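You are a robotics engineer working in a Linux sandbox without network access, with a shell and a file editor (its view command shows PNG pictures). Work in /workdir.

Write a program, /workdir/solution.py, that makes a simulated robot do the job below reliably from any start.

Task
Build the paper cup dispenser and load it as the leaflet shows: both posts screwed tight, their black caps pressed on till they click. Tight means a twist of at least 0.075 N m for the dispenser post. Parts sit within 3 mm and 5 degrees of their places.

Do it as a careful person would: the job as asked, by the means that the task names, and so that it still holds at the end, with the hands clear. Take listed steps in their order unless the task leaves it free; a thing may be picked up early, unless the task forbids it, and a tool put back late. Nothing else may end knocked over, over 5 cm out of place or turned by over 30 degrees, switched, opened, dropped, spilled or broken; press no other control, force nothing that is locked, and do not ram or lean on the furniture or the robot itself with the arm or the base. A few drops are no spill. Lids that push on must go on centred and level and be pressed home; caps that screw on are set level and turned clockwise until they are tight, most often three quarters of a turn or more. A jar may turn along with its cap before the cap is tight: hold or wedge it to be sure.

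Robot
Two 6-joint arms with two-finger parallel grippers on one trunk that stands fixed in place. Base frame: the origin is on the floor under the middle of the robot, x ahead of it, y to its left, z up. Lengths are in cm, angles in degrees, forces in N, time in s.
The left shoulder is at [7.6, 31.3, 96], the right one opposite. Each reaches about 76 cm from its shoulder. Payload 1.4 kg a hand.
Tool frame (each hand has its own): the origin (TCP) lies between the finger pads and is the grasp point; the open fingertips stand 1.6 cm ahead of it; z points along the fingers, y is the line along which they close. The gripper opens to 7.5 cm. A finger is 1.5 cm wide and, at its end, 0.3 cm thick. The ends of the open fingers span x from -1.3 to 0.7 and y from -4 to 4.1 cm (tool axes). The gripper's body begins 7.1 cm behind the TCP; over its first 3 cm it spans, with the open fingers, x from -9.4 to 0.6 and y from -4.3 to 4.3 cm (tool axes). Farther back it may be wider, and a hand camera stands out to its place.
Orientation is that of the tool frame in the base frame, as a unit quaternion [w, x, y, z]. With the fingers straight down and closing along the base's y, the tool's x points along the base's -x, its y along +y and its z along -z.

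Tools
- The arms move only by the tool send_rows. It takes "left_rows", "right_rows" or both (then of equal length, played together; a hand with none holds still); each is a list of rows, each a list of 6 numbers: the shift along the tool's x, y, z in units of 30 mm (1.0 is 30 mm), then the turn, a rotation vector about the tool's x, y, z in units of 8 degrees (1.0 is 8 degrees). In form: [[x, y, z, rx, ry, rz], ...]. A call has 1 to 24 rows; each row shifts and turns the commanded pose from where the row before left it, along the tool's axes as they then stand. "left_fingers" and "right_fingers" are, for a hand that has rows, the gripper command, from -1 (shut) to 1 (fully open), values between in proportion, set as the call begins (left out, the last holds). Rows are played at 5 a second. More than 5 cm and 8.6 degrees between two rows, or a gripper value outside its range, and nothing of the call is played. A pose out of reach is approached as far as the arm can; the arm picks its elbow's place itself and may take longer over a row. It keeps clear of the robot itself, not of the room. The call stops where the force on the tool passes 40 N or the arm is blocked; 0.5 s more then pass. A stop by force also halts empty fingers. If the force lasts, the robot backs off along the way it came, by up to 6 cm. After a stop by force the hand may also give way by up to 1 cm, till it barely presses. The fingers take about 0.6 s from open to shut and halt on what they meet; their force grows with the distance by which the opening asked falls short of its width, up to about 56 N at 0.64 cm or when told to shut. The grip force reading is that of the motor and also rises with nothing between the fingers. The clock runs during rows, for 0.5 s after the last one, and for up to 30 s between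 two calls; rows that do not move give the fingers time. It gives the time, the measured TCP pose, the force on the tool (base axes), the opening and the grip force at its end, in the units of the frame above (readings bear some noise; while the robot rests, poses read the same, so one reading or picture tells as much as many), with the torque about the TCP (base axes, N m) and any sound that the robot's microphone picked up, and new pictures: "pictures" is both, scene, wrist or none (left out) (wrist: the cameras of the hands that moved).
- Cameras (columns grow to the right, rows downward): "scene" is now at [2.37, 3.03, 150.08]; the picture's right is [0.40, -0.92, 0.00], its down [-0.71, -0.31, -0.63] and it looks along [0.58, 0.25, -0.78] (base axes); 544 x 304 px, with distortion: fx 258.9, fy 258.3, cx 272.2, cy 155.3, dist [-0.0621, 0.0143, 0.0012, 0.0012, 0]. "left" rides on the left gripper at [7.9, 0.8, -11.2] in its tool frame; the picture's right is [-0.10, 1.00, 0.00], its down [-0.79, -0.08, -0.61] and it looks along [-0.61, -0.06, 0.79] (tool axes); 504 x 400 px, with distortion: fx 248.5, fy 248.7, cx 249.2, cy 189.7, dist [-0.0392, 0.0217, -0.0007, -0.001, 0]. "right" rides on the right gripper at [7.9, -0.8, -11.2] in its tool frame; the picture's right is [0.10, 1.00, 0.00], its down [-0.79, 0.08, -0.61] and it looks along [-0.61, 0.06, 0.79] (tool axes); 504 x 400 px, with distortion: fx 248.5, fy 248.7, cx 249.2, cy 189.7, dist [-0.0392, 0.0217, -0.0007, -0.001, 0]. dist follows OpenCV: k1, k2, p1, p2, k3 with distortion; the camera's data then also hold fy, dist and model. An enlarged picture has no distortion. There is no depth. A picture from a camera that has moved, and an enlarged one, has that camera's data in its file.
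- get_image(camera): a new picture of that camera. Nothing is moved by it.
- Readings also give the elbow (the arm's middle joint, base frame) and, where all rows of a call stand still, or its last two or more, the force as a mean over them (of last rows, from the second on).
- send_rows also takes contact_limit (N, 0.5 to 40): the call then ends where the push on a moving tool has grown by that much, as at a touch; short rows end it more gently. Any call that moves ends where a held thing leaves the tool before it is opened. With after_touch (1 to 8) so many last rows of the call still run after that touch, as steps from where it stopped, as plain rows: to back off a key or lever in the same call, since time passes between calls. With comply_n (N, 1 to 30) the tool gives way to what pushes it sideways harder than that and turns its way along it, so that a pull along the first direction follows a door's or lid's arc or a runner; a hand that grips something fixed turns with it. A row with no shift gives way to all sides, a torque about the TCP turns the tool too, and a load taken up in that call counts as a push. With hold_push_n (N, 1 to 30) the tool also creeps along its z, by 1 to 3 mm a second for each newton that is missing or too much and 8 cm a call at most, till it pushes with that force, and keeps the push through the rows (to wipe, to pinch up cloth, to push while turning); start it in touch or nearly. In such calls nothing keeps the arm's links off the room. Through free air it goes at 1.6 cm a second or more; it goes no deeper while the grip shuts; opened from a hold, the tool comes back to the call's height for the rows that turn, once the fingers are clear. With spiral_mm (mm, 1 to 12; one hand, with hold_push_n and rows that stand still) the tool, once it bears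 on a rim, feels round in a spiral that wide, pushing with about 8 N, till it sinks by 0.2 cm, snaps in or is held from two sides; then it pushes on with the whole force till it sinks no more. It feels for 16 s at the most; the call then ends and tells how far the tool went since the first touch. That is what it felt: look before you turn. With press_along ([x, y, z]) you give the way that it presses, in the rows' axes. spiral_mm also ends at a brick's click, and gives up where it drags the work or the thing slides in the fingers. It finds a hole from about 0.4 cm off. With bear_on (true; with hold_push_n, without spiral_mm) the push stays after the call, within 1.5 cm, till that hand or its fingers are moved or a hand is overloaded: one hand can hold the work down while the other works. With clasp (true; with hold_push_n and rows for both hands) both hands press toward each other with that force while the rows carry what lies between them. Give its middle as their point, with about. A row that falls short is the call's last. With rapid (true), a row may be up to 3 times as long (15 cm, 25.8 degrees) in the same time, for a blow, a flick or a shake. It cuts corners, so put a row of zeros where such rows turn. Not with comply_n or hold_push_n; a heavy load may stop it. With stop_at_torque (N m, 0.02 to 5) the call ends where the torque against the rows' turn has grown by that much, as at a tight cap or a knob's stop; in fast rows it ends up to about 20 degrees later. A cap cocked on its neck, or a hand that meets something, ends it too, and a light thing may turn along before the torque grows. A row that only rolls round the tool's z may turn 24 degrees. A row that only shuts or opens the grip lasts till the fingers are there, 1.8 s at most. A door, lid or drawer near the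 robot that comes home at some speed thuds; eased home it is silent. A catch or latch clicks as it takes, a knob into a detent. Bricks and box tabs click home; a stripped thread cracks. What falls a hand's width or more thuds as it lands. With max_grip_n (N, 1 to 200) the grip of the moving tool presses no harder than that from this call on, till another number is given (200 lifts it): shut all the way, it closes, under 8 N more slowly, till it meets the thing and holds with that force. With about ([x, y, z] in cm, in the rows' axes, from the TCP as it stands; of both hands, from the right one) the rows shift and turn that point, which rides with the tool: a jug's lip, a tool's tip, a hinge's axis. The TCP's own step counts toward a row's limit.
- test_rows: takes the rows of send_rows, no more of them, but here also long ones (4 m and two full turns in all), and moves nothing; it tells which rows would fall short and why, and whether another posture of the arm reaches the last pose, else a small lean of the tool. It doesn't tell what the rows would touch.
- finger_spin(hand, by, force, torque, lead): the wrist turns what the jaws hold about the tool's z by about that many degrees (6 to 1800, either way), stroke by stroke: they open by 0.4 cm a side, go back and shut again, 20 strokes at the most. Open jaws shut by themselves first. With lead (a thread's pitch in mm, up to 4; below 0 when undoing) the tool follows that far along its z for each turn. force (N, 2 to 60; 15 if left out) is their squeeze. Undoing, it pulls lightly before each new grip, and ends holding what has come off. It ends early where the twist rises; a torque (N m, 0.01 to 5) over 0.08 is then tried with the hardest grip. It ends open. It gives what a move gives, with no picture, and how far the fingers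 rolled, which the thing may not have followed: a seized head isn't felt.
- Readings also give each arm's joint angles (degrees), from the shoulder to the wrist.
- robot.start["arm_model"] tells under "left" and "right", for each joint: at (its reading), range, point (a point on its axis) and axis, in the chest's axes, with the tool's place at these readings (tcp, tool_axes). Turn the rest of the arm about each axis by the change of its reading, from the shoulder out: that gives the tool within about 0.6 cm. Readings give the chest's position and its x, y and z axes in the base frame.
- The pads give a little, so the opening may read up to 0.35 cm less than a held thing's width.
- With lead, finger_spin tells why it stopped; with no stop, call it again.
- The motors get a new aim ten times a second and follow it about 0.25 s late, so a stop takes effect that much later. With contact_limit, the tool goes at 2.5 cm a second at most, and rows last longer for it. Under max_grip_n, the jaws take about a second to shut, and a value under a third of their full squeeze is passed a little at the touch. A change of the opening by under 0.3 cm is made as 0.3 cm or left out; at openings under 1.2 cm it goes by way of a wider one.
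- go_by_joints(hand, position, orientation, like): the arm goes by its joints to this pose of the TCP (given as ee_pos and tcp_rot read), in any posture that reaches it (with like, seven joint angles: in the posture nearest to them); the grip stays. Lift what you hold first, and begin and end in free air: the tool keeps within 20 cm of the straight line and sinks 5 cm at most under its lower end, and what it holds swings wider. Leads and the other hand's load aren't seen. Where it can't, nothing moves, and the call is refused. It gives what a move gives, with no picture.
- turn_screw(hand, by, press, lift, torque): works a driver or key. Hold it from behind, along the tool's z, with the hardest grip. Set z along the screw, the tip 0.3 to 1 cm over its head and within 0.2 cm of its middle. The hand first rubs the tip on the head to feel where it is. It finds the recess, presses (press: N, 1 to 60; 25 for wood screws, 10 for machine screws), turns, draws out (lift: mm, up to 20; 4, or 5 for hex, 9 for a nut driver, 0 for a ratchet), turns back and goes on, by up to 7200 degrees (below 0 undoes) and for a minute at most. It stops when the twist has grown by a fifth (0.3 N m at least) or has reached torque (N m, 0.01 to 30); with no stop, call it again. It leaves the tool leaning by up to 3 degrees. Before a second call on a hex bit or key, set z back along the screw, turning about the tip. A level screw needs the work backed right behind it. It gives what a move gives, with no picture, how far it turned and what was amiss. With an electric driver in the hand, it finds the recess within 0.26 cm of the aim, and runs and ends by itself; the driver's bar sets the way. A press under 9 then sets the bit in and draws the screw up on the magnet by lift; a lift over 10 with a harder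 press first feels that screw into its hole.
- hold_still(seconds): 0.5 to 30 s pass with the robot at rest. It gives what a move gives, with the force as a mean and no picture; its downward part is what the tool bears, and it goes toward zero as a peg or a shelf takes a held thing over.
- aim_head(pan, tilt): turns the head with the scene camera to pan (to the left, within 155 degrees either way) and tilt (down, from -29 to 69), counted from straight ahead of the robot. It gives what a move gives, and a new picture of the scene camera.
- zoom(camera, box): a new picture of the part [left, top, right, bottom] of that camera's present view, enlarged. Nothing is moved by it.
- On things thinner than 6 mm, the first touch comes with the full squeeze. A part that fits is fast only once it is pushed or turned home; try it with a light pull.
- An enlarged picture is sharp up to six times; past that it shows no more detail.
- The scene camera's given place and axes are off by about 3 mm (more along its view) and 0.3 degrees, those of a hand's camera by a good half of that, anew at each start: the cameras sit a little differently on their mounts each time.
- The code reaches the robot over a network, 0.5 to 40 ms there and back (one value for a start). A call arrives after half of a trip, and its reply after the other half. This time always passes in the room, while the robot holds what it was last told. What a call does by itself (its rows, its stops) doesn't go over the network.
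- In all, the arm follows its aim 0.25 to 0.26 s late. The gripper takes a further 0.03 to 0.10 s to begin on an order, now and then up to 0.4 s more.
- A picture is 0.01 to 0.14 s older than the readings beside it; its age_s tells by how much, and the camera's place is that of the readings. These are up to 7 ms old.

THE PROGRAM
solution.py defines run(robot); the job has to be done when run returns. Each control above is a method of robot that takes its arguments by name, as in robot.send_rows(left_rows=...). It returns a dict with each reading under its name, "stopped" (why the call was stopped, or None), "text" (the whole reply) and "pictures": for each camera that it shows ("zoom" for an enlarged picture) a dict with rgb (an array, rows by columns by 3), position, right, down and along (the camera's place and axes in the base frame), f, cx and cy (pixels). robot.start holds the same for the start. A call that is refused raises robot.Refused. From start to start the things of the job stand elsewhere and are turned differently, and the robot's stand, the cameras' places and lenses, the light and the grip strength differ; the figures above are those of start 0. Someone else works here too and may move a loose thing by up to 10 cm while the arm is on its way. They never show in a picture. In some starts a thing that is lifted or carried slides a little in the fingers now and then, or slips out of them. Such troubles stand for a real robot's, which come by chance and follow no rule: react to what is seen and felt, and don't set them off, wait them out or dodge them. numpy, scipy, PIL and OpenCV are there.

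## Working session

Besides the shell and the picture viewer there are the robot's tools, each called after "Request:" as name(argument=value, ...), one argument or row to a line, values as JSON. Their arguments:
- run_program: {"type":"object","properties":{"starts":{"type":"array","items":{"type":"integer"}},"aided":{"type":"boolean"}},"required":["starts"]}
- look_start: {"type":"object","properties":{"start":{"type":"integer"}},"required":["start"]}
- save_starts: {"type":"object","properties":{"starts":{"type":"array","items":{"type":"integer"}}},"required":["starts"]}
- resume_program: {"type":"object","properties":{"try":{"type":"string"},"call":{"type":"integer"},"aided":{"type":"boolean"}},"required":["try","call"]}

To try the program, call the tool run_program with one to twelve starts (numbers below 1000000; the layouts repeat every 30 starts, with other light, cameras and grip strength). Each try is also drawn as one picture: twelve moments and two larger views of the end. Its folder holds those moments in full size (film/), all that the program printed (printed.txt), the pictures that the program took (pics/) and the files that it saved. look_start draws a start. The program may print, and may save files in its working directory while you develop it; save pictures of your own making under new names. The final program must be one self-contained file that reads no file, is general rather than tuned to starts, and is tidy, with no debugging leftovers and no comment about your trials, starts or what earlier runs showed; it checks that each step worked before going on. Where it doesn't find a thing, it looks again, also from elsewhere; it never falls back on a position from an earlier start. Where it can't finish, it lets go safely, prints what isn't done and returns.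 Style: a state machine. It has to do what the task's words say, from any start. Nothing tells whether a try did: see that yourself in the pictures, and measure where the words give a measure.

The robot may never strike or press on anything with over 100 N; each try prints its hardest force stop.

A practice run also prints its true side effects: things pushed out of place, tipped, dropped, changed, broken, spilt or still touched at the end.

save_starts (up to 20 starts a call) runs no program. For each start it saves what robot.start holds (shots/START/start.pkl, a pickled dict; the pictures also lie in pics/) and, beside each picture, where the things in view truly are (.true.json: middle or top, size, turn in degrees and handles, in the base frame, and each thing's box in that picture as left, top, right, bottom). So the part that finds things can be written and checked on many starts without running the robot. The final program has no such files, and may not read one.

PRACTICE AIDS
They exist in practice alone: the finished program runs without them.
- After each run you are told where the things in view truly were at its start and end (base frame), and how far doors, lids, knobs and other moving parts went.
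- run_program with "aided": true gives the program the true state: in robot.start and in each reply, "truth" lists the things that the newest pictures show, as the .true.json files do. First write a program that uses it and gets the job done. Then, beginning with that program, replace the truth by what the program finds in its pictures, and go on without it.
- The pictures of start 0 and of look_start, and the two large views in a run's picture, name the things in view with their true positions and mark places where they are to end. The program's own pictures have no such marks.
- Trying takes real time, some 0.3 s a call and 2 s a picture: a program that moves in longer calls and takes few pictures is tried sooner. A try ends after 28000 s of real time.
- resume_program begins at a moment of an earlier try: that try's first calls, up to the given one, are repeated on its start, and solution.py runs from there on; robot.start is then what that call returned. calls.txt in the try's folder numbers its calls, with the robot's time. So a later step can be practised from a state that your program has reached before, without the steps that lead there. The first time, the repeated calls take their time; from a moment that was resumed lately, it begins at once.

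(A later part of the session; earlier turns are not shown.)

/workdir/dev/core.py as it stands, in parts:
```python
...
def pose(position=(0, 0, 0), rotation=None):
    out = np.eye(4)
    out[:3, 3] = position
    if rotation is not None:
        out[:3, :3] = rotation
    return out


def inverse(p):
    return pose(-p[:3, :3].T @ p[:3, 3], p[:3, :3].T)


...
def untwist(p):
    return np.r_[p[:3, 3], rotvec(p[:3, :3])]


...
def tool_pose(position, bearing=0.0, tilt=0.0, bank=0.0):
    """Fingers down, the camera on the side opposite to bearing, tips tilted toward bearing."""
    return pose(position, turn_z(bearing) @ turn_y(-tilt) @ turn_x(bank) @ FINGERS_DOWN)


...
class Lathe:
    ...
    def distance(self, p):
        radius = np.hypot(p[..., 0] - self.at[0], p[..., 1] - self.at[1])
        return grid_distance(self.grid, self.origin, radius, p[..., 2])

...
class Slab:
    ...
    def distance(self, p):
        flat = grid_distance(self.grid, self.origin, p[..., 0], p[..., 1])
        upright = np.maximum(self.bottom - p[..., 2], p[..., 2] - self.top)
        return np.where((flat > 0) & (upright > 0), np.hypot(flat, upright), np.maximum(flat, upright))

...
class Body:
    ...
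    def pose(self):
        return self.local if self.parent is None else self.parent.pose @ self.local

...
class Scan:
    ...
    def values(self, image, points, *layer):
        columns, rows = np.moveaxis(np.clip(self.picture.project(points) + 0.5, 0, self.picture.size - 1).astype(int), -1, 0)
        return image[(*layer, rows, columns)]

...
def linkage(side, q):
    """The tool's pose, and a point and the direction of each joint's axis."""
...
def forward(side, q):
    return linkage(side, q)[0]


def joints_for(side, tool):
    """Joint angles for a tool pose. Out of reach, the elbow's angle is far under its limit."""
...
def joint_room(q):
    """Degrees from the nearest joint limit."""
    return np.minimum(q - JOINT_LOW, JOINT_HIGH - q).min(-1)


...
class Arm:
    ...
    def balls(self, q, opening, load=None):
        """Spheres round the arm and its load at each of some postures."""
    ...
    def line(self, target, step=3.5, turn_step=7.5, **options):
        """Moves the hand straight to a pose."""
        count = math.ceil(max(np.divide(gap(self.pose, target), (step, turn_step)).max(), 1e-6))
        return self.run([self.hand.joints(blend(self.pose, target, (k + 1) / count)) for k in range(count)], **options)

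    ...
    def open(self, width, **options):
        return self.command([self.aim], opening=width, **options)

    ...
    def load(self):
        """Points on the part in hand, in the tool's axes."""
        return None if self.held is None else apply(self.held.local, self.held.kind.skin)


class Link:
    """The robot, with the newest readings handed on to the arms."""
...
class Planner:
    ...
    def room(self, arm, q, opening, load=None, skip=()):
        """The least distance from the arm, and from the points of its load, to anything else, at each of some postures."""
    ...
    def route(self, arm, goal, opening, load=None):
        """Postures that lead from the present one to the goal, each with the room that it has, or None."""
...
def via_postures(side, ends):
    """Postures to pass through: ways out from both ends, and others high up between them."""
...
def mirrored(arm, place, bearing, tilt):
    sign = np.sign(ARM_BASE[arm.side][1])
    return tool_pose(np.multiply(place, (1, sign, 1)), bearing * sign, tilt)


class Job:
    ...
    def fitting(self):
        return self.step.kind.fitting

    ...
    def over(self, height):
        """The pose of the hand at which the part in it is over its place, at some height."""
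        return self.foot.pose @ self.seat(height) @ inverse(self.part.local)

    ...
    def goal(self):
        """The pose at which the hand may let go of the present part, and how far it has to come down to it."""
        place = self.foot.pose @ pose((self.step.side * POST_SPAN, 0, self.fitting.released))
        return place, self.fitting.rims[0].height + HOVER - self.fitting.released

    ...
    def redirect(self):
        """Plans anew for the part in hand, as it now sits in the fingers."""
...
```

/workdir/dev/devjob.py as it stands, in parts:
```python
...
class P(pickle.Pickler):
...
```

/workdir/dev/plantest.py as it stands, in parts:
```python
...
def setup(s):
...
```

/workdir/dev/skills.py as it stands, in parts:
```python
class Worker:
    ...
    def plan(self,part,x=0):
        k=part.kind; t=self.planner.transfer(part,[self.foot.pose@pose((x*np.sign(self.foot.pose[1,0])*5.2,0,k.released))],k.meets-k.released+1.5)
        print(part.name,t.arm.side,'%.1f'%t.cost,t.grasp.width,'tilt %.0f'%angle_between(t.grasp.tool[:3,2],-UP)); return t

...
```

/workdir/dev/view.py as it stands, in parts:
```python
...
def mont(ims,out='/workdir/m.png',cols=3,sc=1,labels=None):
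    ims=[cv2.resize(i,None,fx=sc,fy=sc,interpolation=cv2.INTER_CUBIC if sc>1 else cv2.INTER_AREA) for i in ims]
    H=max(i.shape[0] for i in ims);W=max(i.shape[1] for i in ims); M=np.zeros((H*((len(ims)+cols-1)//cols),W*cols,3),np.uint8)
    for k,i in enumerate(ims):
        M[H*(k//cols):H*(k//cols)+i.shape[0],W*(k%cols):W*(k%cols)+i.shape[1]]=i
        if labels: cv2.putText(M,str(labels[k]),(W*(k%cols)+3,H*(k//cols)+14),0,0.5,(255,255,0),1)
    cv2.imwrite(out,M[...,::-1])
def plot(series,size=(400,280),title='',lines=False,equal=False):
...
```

```bash
cd /workdir && cat > dev/t11.py <<'EOF'
from devjob import *
def ck(run,n): return pickle.load(open(sorted(glob.glob('/workdir/runs/%s*/ck_%04d_*.pkl'%(run,n)))[0],'rb'))
if __name__=='__main__':
  for n in(612,646):
    j=ck('023_start111',n); P=j.planner; arm=j.arm; part=j.part; print('in hand',untwist(inverse(part.local)@inverse(j.plan.grasp.tool)),'width',j.plan.grasp.width)
    tg,drop=j.goal(); places=tg@np.array(part.kind.turns); tools=places@inverse(part.local); q=joints_for(arm.side,tools)
    ok=joint_room(q)>4
    for k in np.flatnonzero(ok):
        r=[]
        for t in j.bench.things:
            if t is not part:
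                b=arm.balls(q[k:k+1],2.9)[0]; d=t.distance(b[:,:3])-b[:,3]
                if d.min()<0.5: r.append('%s %.2f'%(t.name,d.min()))
        print(k*10,q[k].round(),P.room(arm,q[k:k+1],1.7,skip=[part]),P.room(arm,q[k:k+1],2.9,skip=[part]),r)
  for n in(327,394):
    j=ck('023_start111',n); P=j.planner; arm=j.arm; j.redirect(); goal=j.over(j.fitting.rims[0].height+HOVER); ends=joints_for(arm.side,np.array([arm.pose,goal]))
    print(ends,P.room(arm,ends,arm.opening,arm.load),arm.pose[:3,3],goal[:3,3]); nodes=via_postures(arm.side,ends); print(P.room(arm,nodes,arm.opening,arm.load).round(1))
    t0=time.time(); print(P.route(arm,goal,arm.opening,arm.load) is not None,time.time()-t0)
EOF
OMP_NUM_THREADS=1 python dev/t11.py
```

```text
in hand [ 0.02  0.03 -0.11 -0.12  0.54  0.19] width 1.7
160 [-33.  50.  43.  81. -19. -70.] [0.09] [0.1] ['white plate 0.10']
170 [-33.  47.  48.  75. -18. -59.] [0.09] [0.14] ['white plate 0.14']
180 [-33.  45.  52.  70. -16. -49.] [0.09] [0.15] ['white plate 0.15']
190 [-33.  43.  56.  66. -13. -38.] [0.09] [0.12] ['white plate 0.12']
200 [-33.  41.  59.  63. -10. -28.] [0.09] [0.09] ['white plate 0.09']
210 [-34.  40.  60.  60.  -7. -18.] [0.09] [0.09] ['white plate 0.09']
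220 [-34.  40.  61.  59.  -3.  -9.] [0.09] [0.09] ['white plate 0.09']
230 [-35.  40.  62.  59.   0.   1.] [0.09] [0.09] ['white plate 0.09']
240 [-35.  40.  61.  59.   4.  11.] [0.09] [0.09] ['white plate 0.09']
250 [-35.  40.  60.  61.   7.  21.] [0.09] [0.09] ['white plate 0.09']
260 [-36.  41.  59.  63.  11.  31.] [0.09] [0.09] ['white plate 0.09']
270 [-36.  43.  56.  66.  13.  41.] [0.09] [0.09] ['white plate 0.09']
280 [-36.  45.  52.  70.  16.  51.] [0.09] [0.09] ['white plate 0.09']
290 [-36.  47.  48.  76.  18.  62.] [0.09] [0.09] ['white plate 0.09']
300 [-37.  50.  42.  81.  19.  72.] [0.09] [0.09] ['white plate 0.09']
in hand [-0.05  0.04 -0.16  0.37  0.38 -0.06] width 1.7
160 [-32.  49.  45.  79. -19. -70.] [0.04] [0.04] ['white plate 0.04']
170 [-33.  46.  50.  74. -18. -59.] [0.04] [0.09] ['white plate 0.09']
180 [-33.  44.  54.  69. -16. -49.] [0.04] [0.16] ['white plate 0.16']
190 [-33.  42.  57.  65. -13. -39.] [0.04] [0.1] ['white plate 0.10']
200 [-34.  41.  60.  62. -10. -29.] [0.04] [0.06] ['white plate 0.06']
210 [-34.  40.  62.  59.  -7. -19.] [0.04] [0.06] ['white plate 0.06']
220 [-34.  39.  62.  58.  -3.  -9.] [0.04] [0.06] ['white plate 0.06']
230 [-35.  39.  63.  58.   1.   1.] [0.04] [0.06] ['white plate 0.06']
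240 [-35.  39.  62.  59.   4.  11.] [0.04] [0.06] ['white plate 0.06']
250 [-36.  40.  61.  60.   8.  21.] [0.04] [0.06] ['white plate 0.06']
260 [-36.  41.  59.  63.  11.  31.] [0.04] [0.06] ['white plate 0.06']
270 [-36.  43.  56.  66.  14.  41.] [0.04] [0.06] ['white plate 0.06']
280 [-36.  45.  52.  71.  16.  51.] [0.04] [0.06] ['white plate 0.06']
290 [-37.  48.  47.  76.  18.  61.] [0.04] [0.06] ['white plate 0.06']
300 [-37.  51.  41.  82.  20.  72.] [0.04] [0.06] ['white plate 0.06']
[[  6.26  32.73 104.7   35.78   1.13   3.21]
 [-26.84  47.82  61.    64.07  -1.98 -16.86]] [2.76 1.45] [41.52 33.98 79.84] [46.9  10.09 87.1 ]
[ 3.   3.   3.   3.   3.   3.   3.   3.   3.   1.5  1.2  2.6  2.   0.7  2.7  2.7  2.7  2.7  2.7  2.7  2.7  2.7  2.7  3.   1.4  1.2  0.9 -0.3  1.3  3.  -0.4 -0.5  3.
 -0.5 -0.2  2.4 -0.1  0.4  2.5  0.5  1.9  3.  -0.1  0.5  3.   3.   3.   3.   3.   3.   3.   3.   3.   3.   3.   1.3  3.   3.   3.   3.   2.3  0.8  3.   3.   3. ]
False 1.9173624515533447
[[ -2.31  48.12  67.3   51.26   1.2    2.08]
 [-28.96  32.84  72.28  57.51  -2.12  -4.2 ]] [2.11 1.63] [53.58 28.27 84.13] [44.82  8.19 93.34]
[ 3.   3.   3.   3.   3.   3.   3.   3.   2.1  2.1  2.   2.1  2.1  2.   2.1  2.1  2.   2.1  2.1  2.2  2.1  2.4 -0.2  1.8  2.   1.1  0.8  0.8  1.7  3.   0.7 -0.6  3.
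 -0.6  0.9  3.   0.8  2.7  3.   1.6  2.8  3.   1.6  2.8  3.   3.   3.   3.   3.   3.   3.   3.   3.   3.   3.   3.   3.   3.  -0.2  3.   3.   3.   3.   3.   3.   2.1
  0.8  3.   3.   3. ]
False 1.761030912399292
```

```bash
cd /workdir && cat > dev/exp.py <<'EOF'
from devjob import *
def go(robot):
    link=Link(robot); rng=np.random.default_rng(1); out=[]; t0=time.time()
    for arm in link.arms.values(): arm.line(mirrored(arm,*LOOKOUTS[0]),step=4.5)
    arm=link.arms['right']; T0=forward('right',arm.aim)
    while len(out)<700 and time.time()-t0<400:
        T=tool_pose((rng.uniform(22,44),rng.uniform(-45,12),rng.uniform(75,105)),rng.uniform(-90,120),rng.uniform(-45,80),rng.uniform(-20,20)); q=joints_for('right',T)
        if joint_room(q)<2 or q[2]<110 and q[0]<55: continue
        r=robot.test_rows(right_rows=[(untwist(inverse(T0)@T)/(3,3,3,8,8,8)).tolist()]); out.append((q,r['text']))
    print(len(out),time.time()-t0); print(out[0][1]); pickle.dump(out,open('probe.pkl','wb'))
EOF
```

```text
(no output)
```

Request:
run_program(
  starts=[91],
  aided=true,
)

```text
start 91: the program ran to its end; ended at 21 s after 703 calls; force stops 0; side effects: none; picture: runs/024_start91/film.png
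truly, at the start (base frame, cm): dispenser foot middle [49.8, 6.5, 74.1], turned -107.0 degrees; blue ring plate middle [39.5, 36.4, 75.0], turned 4.0 degrees; rubber collar middle [43.3, 25.6, 74.9], turned -86.0 degrees; clear dispenser tube middle [53.8, 25.6, 78.8], turned 138.0 degrees; white ring plate middle [44.3, -24.0, 75.0], turned 0.0 degrees; tasting cup stack middle [61.2, -10.8, 79.4], turned -171.0 degrees; dispenser lid middle [45.2, -12.0, 75.2], turned -113.0 degrees; dispenser post middle [52.9, 38.9, 83.1], turned -86.0 degrees; dispenser post middle [57.8, -25.5, 83.1], turned -90.0 degrees; post cap middle [33.9, 27.6, 74.8], turned -72.0 degrees; post cap middle [33.4, -14.7, 74.0], turned 92.0 degrees; second dispenser parts board middle [48.3, -18.5, 73.9], turned -90.0 degrees; first dispenser parts board middle [43.9, 31.2, 73.9], turned -86.0 degrees
truly, at the end (base frame, cm): dispenser foot middle [49.8, 6.5, 74.1], turned -107.0 degrees; blue ring plate middle [39.5, 36.4, 75.0], turned 4.0 degrees; rubber collar middle [43.3, 25.6, 74.9], turned -86.0 degrees; clear dispenser tube middle [53.8, 25.6, 78.8], turned 138.0 degrees; white ring plate middle [44.3, -24.0, 75.0], turned 0.0 degrees; tasting cup stack middle [61.2, -10.8, 79.4], turned -171.0 degrees; dispenser lid middle [45.2, -12.0, 75.2], turned -113.0 degrees; dispenser post middle [52.9, 38.9, 83.1], turned -86.0 degrees; dispenser post middle [57.8, -25.5, 83.1], turned -90.0 degrees; post cap middle [33.9, 27.6, 74.8], turned -72.0 degrees; post cap middle [33.4, -14.7, 74.0], turned 92.0 degrees; first dispenser parts board middle [43.9, 31.2, 73.9], turned -86.0 degrees; second dispenser parts board middle [48.3, -18.5, 73.9], turned -90.0 degrees
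700 128.10828471183777
every row is in reach
```

```bash
cd /workdir && cat > dev/t12.py <<'EOF'
from plantest import *
import re
D=pickle.load(open('runs/024_start91/probe.pkl','rb'))
print(collections.Counter(re.sub(r'[\d.]+','#',t)[:170] for q,t in D).most_common(8))
q=np.array([d[0] for d in D]); bad=np.array(['body' in d[1] for d in D]); job=setup(1); arm=job.arms['right']
tool,pts,ax=linkage('right',q); B=arm.balls(q,7.5)
r=lambda p:norm((p-ARM_BASE['right'])[...,:2],axis=-1)
feat=dict(elbow=q[:,2],sw=q[:,0],sh=q[:,1],wp=q[:,3],wrist_r=r(pts[:,3]),wrist_z=pts[:,3,2],wrist_x=pts[:,3,0],cross_r=r(pts[:,4]),minr=(r(B[...,:3])-B[...,3])[:,:-5].min(1),minx=(B[...,0]-B[...,3])[:,:-5].min(1))
def P(a,b): return plot([(feat[a][~bad],feat[b][~bad]),(feat[a][bad],feat[b][bad])],title=a+' vs '+b,size=(420,330))
mont([P('elbow','sh'),P('elbow','wp'),P('wrist_r','wrist_z'),P('sw','wrist_x'),P('sw','minr'),P('sw','minx')])
EOF
OMP_NUM_THREADS=1 python dev/t12.py
```

```text
[('every row is in reach', 636), ("right hand would fall short: row # (row #: the arm would meet the robot's body; short by # cm and # degrees; no clear posture reaches the last pose from here; it does wit", 36), ("right hand would fall short: row # (row #: the arm would meet the robot's body; short by # cm and # degrees; another posture of the arm reaches the last pose)", 24), ("right hand would fall short: row # (row #: the arm would meet the robot's body; short by # cm and # degrees; no clear posture reaches the last pose from here)", 3), ('right hand would fall short: row # (row #: joint # at its end (# is at the shoulder); short by # cm and # degrees; another posture of the arm reaches the last pose)', 1)]
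```

View /workdir/m.png

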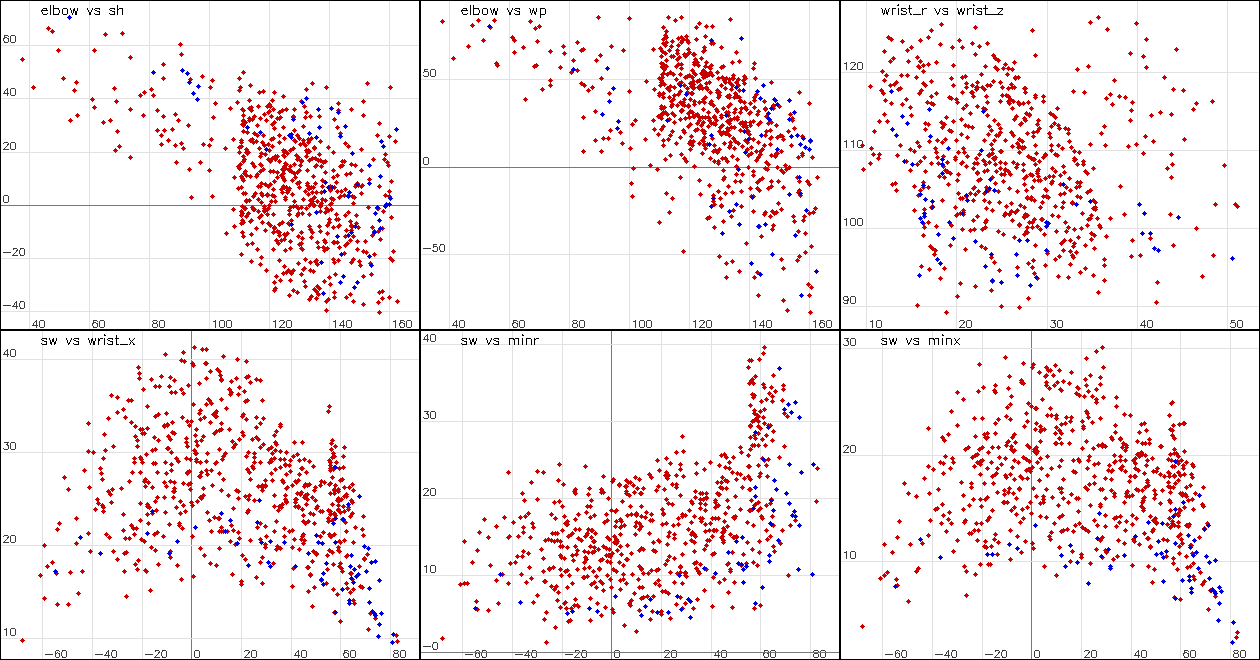

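```bash
cd /workdir; ls; wc -l src/*.py dev/*.py; cat dev/exp.py | head -40; nproc; free -g
```

```text
dev
m.png
m0.png
m1.png
m2.png
pics
runs
shots
solution.py
src
start0
t.py
t2.py
t3.py
t4.py
t5.py
t6.py
t7.py
t8.py
t9.py
    15 src/00_head.py
   112 src/10_geometry.py
   212 src/20_shapes.py
   139 src/25_parts.py
   234 src/30_fit.py
   216 src/35_scan.py
   122 src/40_kinematics.py
   320 src/45_arm.py
   235 src/50_planner.py
   168 src/60_bench.py
   469 src/70_job.py
    98 dev/base.py
  2262 dev/core.py
    89 dev/devjob.py
    10 dev/exp.py
    63 dev/lab.py
    29 dev/old_dims.py
    34 dev/plantest.py
    15 dev/rec.py
    14 dev/replay.py
    79 dev/skills.py
    27 dev/sum.py
    20 dev/t10.py
    18 dev/t11.py
    10 dev/t12.py
     9 dev/tr.py
    32 dev/view.py
  5051 total
from devjob import *
def go(robot):
    link=Link(robot); rng=np.random.default_rng(1); out=[]; t0=time.time()
    for arm in link.arms.values(): arm.line(mirrored(arm,*LOOKOUTS[0]),step=4.5)
    arm=link.arms['right']; T0=forward('right',arm.aim)
    while len(out)<700 and time.time()-t0<400:
        T=tool_pose((rng.uniform(22,44),rng.uniform(-45,12),rng.uniform(75,105)),rng.uniform(-90,120),rng.uniform(-45,80),rng.uniform(-20,20)); q=joints_for('right',T)
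        if joint_room(q)<2 or q[2]<110 and q[0]<55: continue
        r=robot.test_rows(right_rows=[(untwist(inverse(T0)@T)/(3,3,3,8,8,8)).tolist()]); out.append((q,r['text']))
    print(len(out),time.time()-t0); print(out[0][1]); pickle.dump(out,open('probe.pkl','wb'))
2
               total        used        free      shared  buff/cache   available
Mem:               3           0           3           0           0           3
Swap:              0           0           0
```

```bash
cd /workdir; cat src/00_head.py src/10_geometry.py src/20_shapes.py src/25_parts.py
```

```text
"""Builds and loads the paper cup dispenser."""
import collections
import contextlib
import functools
import itertools
import math

import cv2
import numpy as np
from numpy.linalg import norm
from scipy import ndimage
from scipy.sparse.csgraph import dijkstra
from scipy.spatial import ConvexHull
from scipy.spatial.distance import cdist
from scipy.spatial.transform import Rotation
# ---------------------------------------------------------------- geometry
# Lengths are in cm and angles in degrees. A pose is a 4x4 matrix.


def vec(*values):
    return np.array(values, float)


def unit(v):
    return np.asarray(v, float) / max(norm(v), 1e-9)


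def turn(rotvec):
    """Rotation matrix of a rotation vector."""
    return cv2.Rodrigues(np.radians(np.asarray(rotvec, float)))[0]


def rotvec(matrix):
    return Rotation.from_matrix(matrix).as_rotvec(degrees=True)


def turn_x(angle):
    return turn((angle, 0, 0))


def turn_y(angle):
    return turn((0, angle, 0))


def turn_z(angle):
    return turn((0, 0, angle))


def swing(a, b):
    """The shortest rotation that takes direction a to direction b."""
    axis = np.cross(unit(a), unit(b))
    if norm(axis) < 1e-7:
        axis = np.cross(a, (0.6, 0.8, 0.0))
    return turn(unit(axis) * angle_between(a, b))


def angle_between(a, b):
    return math.degrees(math.acos(np.clip(unit(a) @ unit(b), -1, 1)))


def azimuth(v):
    return math.degrees(math.atan2(v[1], v[0]))


def heading(angle):
    return vec(math.cos(math.radians(angle)), math.sin(math.radians(angle)), 0)


def wrap(angle, period=360):
    return (angle + period / 2) % period - period / 2


def pose(position=(0, 0, 0), rotation=None):
    out = np.eye(4)
    out[:3, 3] = position
    if rotation is not None:
        out[:3, :3] = rotation
    return out


def inverse(p):
    return pose(-p[:3, :3].T @ p[:3, 3], p[:3, :3].T)


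def apply(p, points):
    return np.asarray(points, float) @ p[:3, :3].T + p[:3, 3]


def shifted(p, offset):
    return pose(p[:3, 3] + offset, p[:3, :3])


def raised(p, height):
    return shifted(p, vec(0, 0, height))


def twist(step):
    """Pose of a small step: shift, then rotation vector."""
    return pose(step[:3], turn(step[3:]))


def untwist(p):
    return np.r_[p[:3, 3], rotvec(p[:3, :3])]


def blend(a, b, share):
    delta = rotvec(a[:3, :3].T @ b[:3, :3])
    return pose(a[:3, 3] + share * (b[:3, 3] - a[:3, 3]), a[:3, :3] @ turn(share * delta))


def gap(a, b):
    """Distance and angle between two poses."""
    return norm(a[:3, 3] - b[:3, 3]), norm(rotvec(a[:3, :3].T @ b[:3, :3]))


def lean(p):
    """How far a pose's z axis is from upright."""
    return angle_between(p[:3, 2], UP)


UP = vec(0, 0, 1)
FINGERS_DOWN = np.diag([-1.0, 1.0, -1.0])


def tool_pose(position, bearing=0.0, tilt=0.0, bank=0.0):
    """Fingers down, the camera on the side opposite to bearing, tips tilted toward bearing."""
    return pose(position, turn_z(bearing) @ turn_y(-tilt) @ turn_x(bank) @ FINGERS_DOWN)
# ---------------------------------------------------------------- shapes
# A shape is a list of solids. Each solid tells how far points are from it and which edges
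# it shows to an eye.

CELL = 0.025


def distance_grid(outlines, holes=(), border=1.5):
    """Signed distance to a plane figure on a grid, and the grid's origin."""
    low = np.vstack(outlines).min(0) - border
    size = ((np.vstack(outlines).max(0) + border - low) / CELL).astype(int) + 1
    mask = np.zeros(size[::-1], np.uint8)
    for figures, value in ((outlines, 1), (holes, 0)):
        for figure in figures:
            cv2.fillPoly(mask, [np.round((figure - low) / CELL * 16).astype(np.int32)], value, shift=4)
    grid = ndimage.distance_transform_edt(1 - mask) - ndimage.distance_transform_edt(mask)
    return (grid * CELL).astype(np.float32), low


def grid_distance(grid, low, a, b):
    column, row = (a - low[0]) / CELL + 0.5, (b - low[1]) / CELL + 0.5
    c, r = np.clip(column, 0, grid.shape[1] - 1), np.clip(row, 0, grid.shape[0] - 1)
    return grid[r.astype(int), c.astype(int)] + np.hypot(column - c, row - r) * CELL


def circle(x, y, radius, start=0.0, end=360.0, count=48):
    a = np.radians(np.linspace(start, end, count, endpoint=end - start < 360))
    return np.c_[x + radius * np.cos(a), y + radius * np.sin(a)]


def along_outline(outline, z, spacing):
    """Evenly spaced points and tangents on a closed outline."""
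    closed = np.vstack([outline, outline[:1]])
    sides = np.diff(closed, axis=0)
    length = np.r_[0, np.cumsum(norm(sides, axis=1))]
    count = max(8, int(length[-1] / spacing))
    s = (np.arange(count) + 0.5) * length[-1] / count
    points = np.c_[np.interp(s, length, closed[:, 0]), np.interp(s, length, closed[:, 1]), np.full(count, z)]
    return points, np.c_[sides[np.searchsorted(length, s) - 1], np.zeros(count)]


class Lathe:
    """A solid of revolution. The profile lists (radius, z); edges are those of its corners that show."""

    def __init__(self, profile, edges=None, at=(0.0, 0.0), clear=False):
        self.profile, self.at, self.clear = np.array(profile, float), vec(*at, 0), clear
        self.rings = self.profile if edges is None else self.profile[list(edges)]
        self.rings = self.rings[self.rings[:, 0] > 0]
        self.grid, self.origin = distance_grid([self.profile, self.profile * (-1, 1)])
        radius = self.profile[:, 0].max()
        self.low = self.at + (-radius, -radius, self.profile[:, 1].min())
        self.high = self.at + (radius, radius, self.profile[:, 1].max())
        self.corners = np.vstack([np.c_[circle(*at, r, count=24), np.full(24, z)] for r, z in self.profile])

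    def distance(self, p):
        radius = np.hypot(p[..., 0] - self.at[0], p[..., 1] - self.at[1])
        return grid_distance(self.grid, self.origin, radius, p[..., 2])

    def edges(self, eye, spacing):
        for radius, z in self.rings:
            a = np.linspace(0, 2 * np.pi, max(10, int(2 * np.pi * radius / spacing)), endpoint=False)
            yield (self.at + np.c_[radius * np.cos(a), radius * np.sin(a), np.full(len(a), z)],
                   np.c_[-np.sin(a), np.cos(a), np.zeros(len(a))])
        eye = eye - self.at
        for (r0, z0), (r1, z1) in zip(self.profile, self.profile[1:]):
            if z1 - z0 < 0.3 or min(r0, r1) <= 0:
                continue
            cosine = (r0 + (r1 - r0) / (z1 - z0) * (eye[2] - z0)) / max(norm(eye[:2]), 1e-6)
            if abs(cosine) >= 1:
                continue
            count = max(2, int((z1 - z0) / spacing))
            share = (np.arange(count)[:, None] + 0.5) / count
            for sign in (-1, 1):
                out = heading(azimuth(eye) + sign * math.degrees(math.acos(cosine)))
                line = (r1 - r0) * out + (z1 - z0) * UP
                yield self.at + r0 * out + z0 * UP + share * line, np.tile(line, (count, 1))


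class Slab:
    """A flat figure with holes, between two heights."""
    clear = False

    def __init__(self, outline, holes, bottom, top):
        self.outlines, self.bottom, self.top = [outline] + list(holes), bottom, top
        self.grid, self.origin = distance_grid([outline], holes)
        self.low, self.high = np.r_[outline.min(0), bottom], np.r_[outline.max(0), top]
        self.corners = np.vstack([np.c_[outline, np.full(len(outline), z)] for z in (bottom, top)])

    def distance(self, p):
        flat = grid_distance(self.grid, self.origin, p[..., 0], p[..., 1])
        upright = np.maximum(self.bottom - p[..., 2], p[..., 2] - self.top)
        return np.where((flat > 0) & (upright > 0), np.hypot(flat, upright), np.maximum(flat, upright))

    def edges(self, eye, spacing):
        for outline in self.outlines:
            for z in (self.bottom, self.top):
                yield along_outline(outline, z, spacing)


class Hull:
    """The convex hull of some points. It hides things and is in the way, but has no edges to fit."""
    clear = False

    def __init__(self, corners):
        self.corners = np.array(corners, float)
        self.planes = np.unique(ConvexHull(self.corners).equations.round(5), axis=0)
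        self.low, self.high = self.corners.min(0), self.corners.max(0)

    def distance(self, p):
        return (p @ self.planes[:, :3].T + self.planes[:, 3]).max(-1)

    def edges(self, eye, spacing):
        return ()


class Balls:
    """Some spheres, given as rows of x, y, z and radius."""
    clear = False

    def __init__(self, balls):
        self.balls = balls
        self.low, self.high = (balls[:, :3] - balls[:, 3:]).min(0), (balls[:, :3] + balls[:, 3:]).max(0)

    def distance(self, p):
        return (cdist(p.reshape(-1, 3), self.balls[:, :3]) - self.balls[:, 3]).min(1).reshape(p.shape[:-1])


def box(x, y, z):
    return Hull(list(itertools.product(x, y, z)))


def rounded_rectangle(length, width, radius):
    x, y = length / 2 - radius, width / 2 - radius
    corners = ((x, y, 0), (-x, y, 90), (-x, -y, 180), (x, -y, 270))
    return np.vstack([circle(cx, cy, radius, a, a + 90, 9) for cx, cy, a in corners])


def blocked(points, eye, solid, margin):
    """Which points the solid hides from the eye; all in the solid's own frame."""
    ray = eye - points
    length = norm(ray, axis=1)
    ray = ray / length[:, None]
    pad = max(margin, 0)
    safe = np.where(np.abs(ray) < 1e-6, 1e-6, ray)
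    a, b = (solid.low - pad - points) / safe, (solid.high + pad - points) / safe
    enter = np.maximum(np.minimum(a, b).max(1), 0.03)
    leave = np.minimum(np.maximum(a, b).min(1), length)
    hit = np.flatnonzero(leave > enter)
    out = np.zeros(len(points), bool)
    if len(hit):
        t = enter[hit, None] + (leave - enter)[hit, None] * np.linspace(0.01, 1, 28) ** 1.5
        out[hit] = (solid.distance(points[hit, None] + t[..., None] * ray[hit, None]) < margin).any(1)
    return out


class Body:
    """Something with a pose in its parent's frame, and perhaps a shape."""

    def __init__(self, name, local, shape=(), parent=None):
        self.name, self.local, self.shape, self.parent = name, local, shape, parent

    @property
    def pose(self):
        return self.local if self.parent is None else self.parent.pose @ self.local

    @property
    def position(self):
        return self.pose[:3, 3]

    def put(self, world, parent=None):
        self.parent = parent
        self.local = world.copy() if parent is None else inverse(parent.pose) @ world

    def basis(self):
        """The steps of the body that its terms in the filter stand for."""
        return np.eye(6)

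    def correct(self, change):
        self.local = self.local @ twist(change)

    def corners(self, heights=None):
        """The corners of the box round the body, or round its stretch between two heights."""
        ranges = np.c_[np.min([s.low for s in self.shape], 0), np.max([s.high for s in self.shape], 0)]
        return apply(self.pose, list(itertools.product(ranges[0], ranges[1], heights or ranges[2])))

    def rides_on(self, other):
        return self is other or (self.parent is not None and self.parent.rides_on(other))

    def distance(self, points):
        local = apply(inverse(self.pose), points)
        return np.min([solid.distance(local) for solid in self.shape], axis=0)

    def hides(self, points, eye, margin):
        back = inverse(self.pose)
        points, eye = apply(back, points), apply(back, eye)
        out = np.zeros(len(points), bool)
        for solid in self.shape:
            if not solid.clear:
                out |= blocked(points, eye, solid, margin)
        return out


def skin_and_core(shape):
    """Points spread over a shape's surface, and a few spread over its inside."""
    low, high = np.min([s.low for s in shape], 0), np.max([s.high for s in shape], 0)
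    lines = [np.linspace(a, b, int((b - a) / 0.15) + 2) for a, b in zip(low, high)]
    grid = np.stack(np.meshgrid(*lines), -1).reshape(-1, 3)
    depth = np.min([solid.distance(grid) for solid in shape], 0)
    skin, core = grid[np.abs(depth) < 0.07], grid[depth < max(0.5 * depth.min(), -0.3)]
    skin = skin[np.argsort(-norm(skin - (low + high) / 2, axis=1))]
    skin = skin[np.unique(np.floor(skin / 0.9), axis=0, return_index=True)[1]]
    return skin, np.random.default_rng(0).choice(core, 48)
# ---------------------------------------------------------------- the parts
# Each part has its origin in the middle of its underside as the leaflet has it, and z up.

TABLE = 73.0
POST_SPAN = 5.2
PAD, FINGERTIP = vec(0, 0, 0), vec(0.15, 0, 0.9)  # the points of the tool that take long and short things

Grasp = collections.namedtuple('Grasp', 'tool width opening cost')

# Heights of a part's origin over the foot's on its way down: where it meets each rim that may hold it up, where it
# is past all of them and can't fall off, the highest at which the hand may let go, and where it ends.
Fitting = collections.namedtuple('Fitting', 'rims caught released seat')
Rim = collections.namedtuple('Rim', 'height slack level', defaults=(0.04, 0))  # the level of the part that meets it

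# Colours as logarithms of brightness, green over red and blue over green, against the table's: mean and spread.
GREEN = ((-0.5, 0.44, -0.28), (0.5, 0.1, 0.08))
CREAM = ((0.25, -0.017, -0.04), (0.35, 0.02, 0.018))
PAPER = ((0.2, -0.015, -0.015), (0.3, 0.03, 0.03))
WHITE = ((0.25, 0.01, 0.0), (0.2, 0.035, 0.03))
CHALK = ((-0.1, 0.05, 0.02), (0.35, 0.025, 0.035))
BLUE = ((-0.8, 0.42, 0.7), (0.5, 0.15, 0.25))
GREY = ((-0.6, 0.08, 0.03), (0.35, 0.08, 0.07))
BLACK = ((-1.35, 0.05, 0.06), (0.5, 0.09, 0.08))
SHADED_BLACK = ((-2.3, 0.05, 0.04), (0.5, 0.12, 0.12))
STEEL = ((-0.4, 0.1, -0.04), (0.35, 0.12, 0.09))
GLASS = ((-0.2, 0.11, 0.0), (0.35, 0.04, 0.04))
GLASS_ON_GREEN = ((-0.4, 0.3, -0.13), (0.3, 0.07, 0.05))


def grasps(places, tilts, width, opening, point):
    """Grasps at some places on a part, each given as a position, a bearing and a cost."""
    return [Grasp(tool_pose(place, bearing, tilt) @ pose(-point), width, opening, cost + (tilt / 90) ** 2)
            for place, bearing, cost in places for tilt in tilts]


def round_grasps(costs, width, opening, point=PAD):
    return grasps([((0, 0, z), 0, cost) for z, cost in costs.items()], np.arange(-98, 99, 7), width, opening, point)


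def wall_grasps(radius, z, angles, width, cost):
    """Pinches of a ring's wall, with one finger inside it."""
    places = [(radius * heading(angle) + z * UP, angle + side, cost) for angle in angles for side in (-90, 90)]
    return grasps(places, np.arange(-14, 57, 7), width, width + 1.8, FINGERTIP)


def plate_grasps(bore):
    """Grasps by an ear or by the ring: deep ones for a plate on its supports, shallow ones for one that lies flat."""
    out = []
    for z, cost in ((0.4, 0), (1.08, 1)):
        out += grasps([((-5, 0, z), 0, cost), ((5.2, 0, z), 0, cost + 0.3)], np.arange(-28, 57, 7), 2.6, 4.6, FINGERTIP)
        out += wall_grasps((bore + 3.6) / 2, z, (70, 90, 110), 3.6 - bore, cost + 0.8)
    return out


def ring_plate(bore, hole):
    ear, ring = 1.3, 3.6
    neck = math.degrees(math.asin(ear / ring))
    half = np.vstack([circle(POST_SPAN, 0, ear, -90, 90, 17), circle(0, 0, ring, neck, 180 - neck, 33)])
    holes = [circle(0, 0, bore, count=72), circle(POST_SPAN, 0, hole), circle(-POST_SPAN, 0, hole)]
    return [Slab(np.vstack([half, -half]), holes, 0, 0.8)]


def stud(x):
    return Lathe([(0, 1.2), (0.3, 1.2), (0.3, 2.22), (0, 2.3)], at=(x, 0))


class Kind:
    """A kind of thing: its shape and colours, the tilts and heights at which it can rest, how it is held and how it is fitted."""

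    def __init__(self, name, shape, colours, tilts=(0,), lifts=(0,), count=1, flips=False, holds=(), grip=0, fitting=None):
        self.name, self.shape, self.colours, self.tilts, self.count = name, shape, colours, tilts, count
        self.grasps, self.grip, self.fitting = holds, grip, fitting
        self.round = isinstance(shape[0], Lathe)
        self.height = max(solid.high[2] for solid in shape)
        self.size = norm(shape[0].high - shape[0].low)
        self.step = np.clip(self.size / 30, 0.25, 1.2)  # of the grid on which it is sought
        self.turns = [pose(rotation=turn_z(angle)) for angle in range(0, 360, 10 if self.round else 180)]
        self.sides = [pose()] + ([self.flip] if flips else [])
        self.skin, self.core = skin_and_core(shape)
        self.rests = [raised(self.rest(tilt), lift) for tilt in tilts for lift in lifts]

    @property
    def flip(self):
        return pose((0, 0, self.height), turn_x(180))

    def rest(self, tilt):
        """The pose at which it rests, at some tilt, with its middle over the origin."""
        tilted = pose(rotation=turn_x(tilt)) @ pose((0, 0, -self.height / 2))
        return raised(tilted, -min(apply(tilted, solid.corners)[:, 2].min() for solid in self.shape))

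    def yaws(self, rest, step):
        """Turns about the upright that make a rest look different, so far apart that its ends move by a step."""
        level = abs(rest[2, 2]) > 0.99
        span = 180 if level or (abs(rest[2, 2]) < 0.01 and len(self.sides) > 1) else 360
        return [0] if level and self.round else np.linspace(0, span, int(math.radians(span) * self.size / step), endpoint=False)


LEAFLET = Kind('leaflet', [Slab(rounded_rectangle(42, 30.4, 0.1), [], 0, 0.3)], [PAPER], tilts=(60,))
BOARD = Kind('board', [Slab(rounded_rectangle(22, 27, 0.2), [], 0, 0.8)], [GREEN], count=2)
FOOT = Kind('foot', [Slab(rounded_rectangle(15.2, 9.6, 2), [], 0, 1.2), stud(POST_SPAN), stud(-POST_SPAN)], [CREAM])
POST = Kind('post', [Lathe([(0, 0), (0.9, 0), (0.9, 7.2), (0.6, 7.2), (0.6, 16.4), (0.4, 16.4), (0.4, 18.6), (0, 18.6)])],
            [STEEL, GLASS_ON_GREEN, GREEN], tilts=(0, 90), count=2,
            holds=round_grasps({8.6: 0.1, 10.4: 0, 12.2: 0, 13.7: 0.2, 15.2: 0.4}, 1.2, 3.6), grip=35,
            fitting=Fitting([Rim(2.3)], 1.9, 1.6, 1.2))
BLUE_PLATE = Kind('blue plate', ring_plate(2.65, 0.65), [BLUE], lifts=(0, 0.8), flips=True,
                  holds=plate_grasps(2.65), grip=60, fitting=Fitting([Rim(19.8, 0.08), Rim(17.6)], 17.0, 13.0, 8.4))
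COLLAR = Kind('collar', [Lathe([(2.3, 0), (2.55, 0), (2.55, 0.8), (3.05, 0.8), (3.05, 2.2), (2.8, 2.2), (2.8, 1.2), (2.3, 1.2)])],
              [GREY], tilts=(0, 180),
              holds=round_grasps({1.9: 0}, 6.1, 7.5, FINGERTIP) + wall_grasps(2.9, 2.28, [90], 0.3, 0.5), grip=20,
              fitting=Fitting([Rim(9.2)], 8.8, 8.4, 8.4))
TUBE = Kind('tube', [Lathe([(2.58, 0), (2.75, 0), (2.75, 10), (2.58, 10)], edges=(1, 2), clear=True)],
            [GLASS, GLASS_ON_GREEN], tilts=(0, 74, 90), flips=True,
            holds=round_grasps({5.5: 0.2, 7.0: 0, 8.2: 0, 9.0: 0.3}, 5.5, 7.5), grip=20, fitting=Fitting([Rim(10.6)], 10.1, 9.6, 9.6))
WHITE_PLATE = Kind('white plate', ring_plate(2.82, 0.45), [WHITE], lifts=(0, 0.8), flips=True,
                   holds=plate_grasps(2.82), grip=60, fitting=Fitting([Rim(19.8)], 18.6, 17.6, 17.6))
CAP = Kind('cap', [Lathe([(0.42, 0), (0.85, 0), (0.85, 1.64), (0.5, 2), (0, 2), (0, 1.4), (0.42, 1.4)], edges=(0, 1, 2, 3))],
           [BLACK, SHADED_BLACK], tilts=(0, 90, 180), count=2,
           holds=round_grasps({1.2: 0}, 1.7, 3.7, FINGERTIP) + round_grasps({1.0: 0.5}, 1.7, 3.7, FINGERTIP + 0.3 * UP), grip=60,
           fitting=Fitting([Rim(19.8)], 19.2, 18.4, 18.4))
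CUPS = Kind('cups', [Lathe([(0, 0), (1.65, 0), (2.25, 4.3), (2.42, 4.3), (2.42, 11.2), (2.2, 11.2), (1.6, 7), (0, 7)], edges=(1, 3, 4, 5))],
            [CHALK], tilts=(0, 72, 90, 180),
            holds=round_grasps({7.0: 0.6, 8.6: 0.3, 10.0: 0}, 4.84, 7.2), grip=12, fitting=Fitting([Rim(19.6, 0.2), Rim(15.3, 0.06, 4.3)], 14.6, 14.0, 5.4))
LID = Kind('lid', [Lathe([(0, 0), (2.48, 0), (2.48, 0.7), (2.75, 0.7), (2.75, 1), (0.68, 1.3), (0.68, 1.8), (0.85, 1.8), (0.85, 2.8), (0, 2.8)],
                         edges=(1, 3, 4, 7, 8))],
           [BLUE], tilts=(0, 136, 180),
           holds=round_grasps({2.4: 0}, 1.7, 3.7, FINGERTIP), grip=60, fitting=Fitting([Rim(19.6)], 19.3, 18.9, 18.9))
KINDS = [LEAFLET, BOARD, FOOT, BLUE_PLATE, LID, WHITE_PLATE, CUPS, COLLAR, CAP, TUBE, POST]  # the plainest to see first


class Part(Body):
    """A thing of some kind. Its parent is None on the table, else the hand or the foot that carries it."""

    def __init__(self, kind, local):
        super().__init__(kind.name, local, kind.shape)
        self.kind, self.located, self.score = kind, False, 0

    @property
    def middle(self):
        return apply(self.pose, (0, 0, self.kind.height / 2))
```

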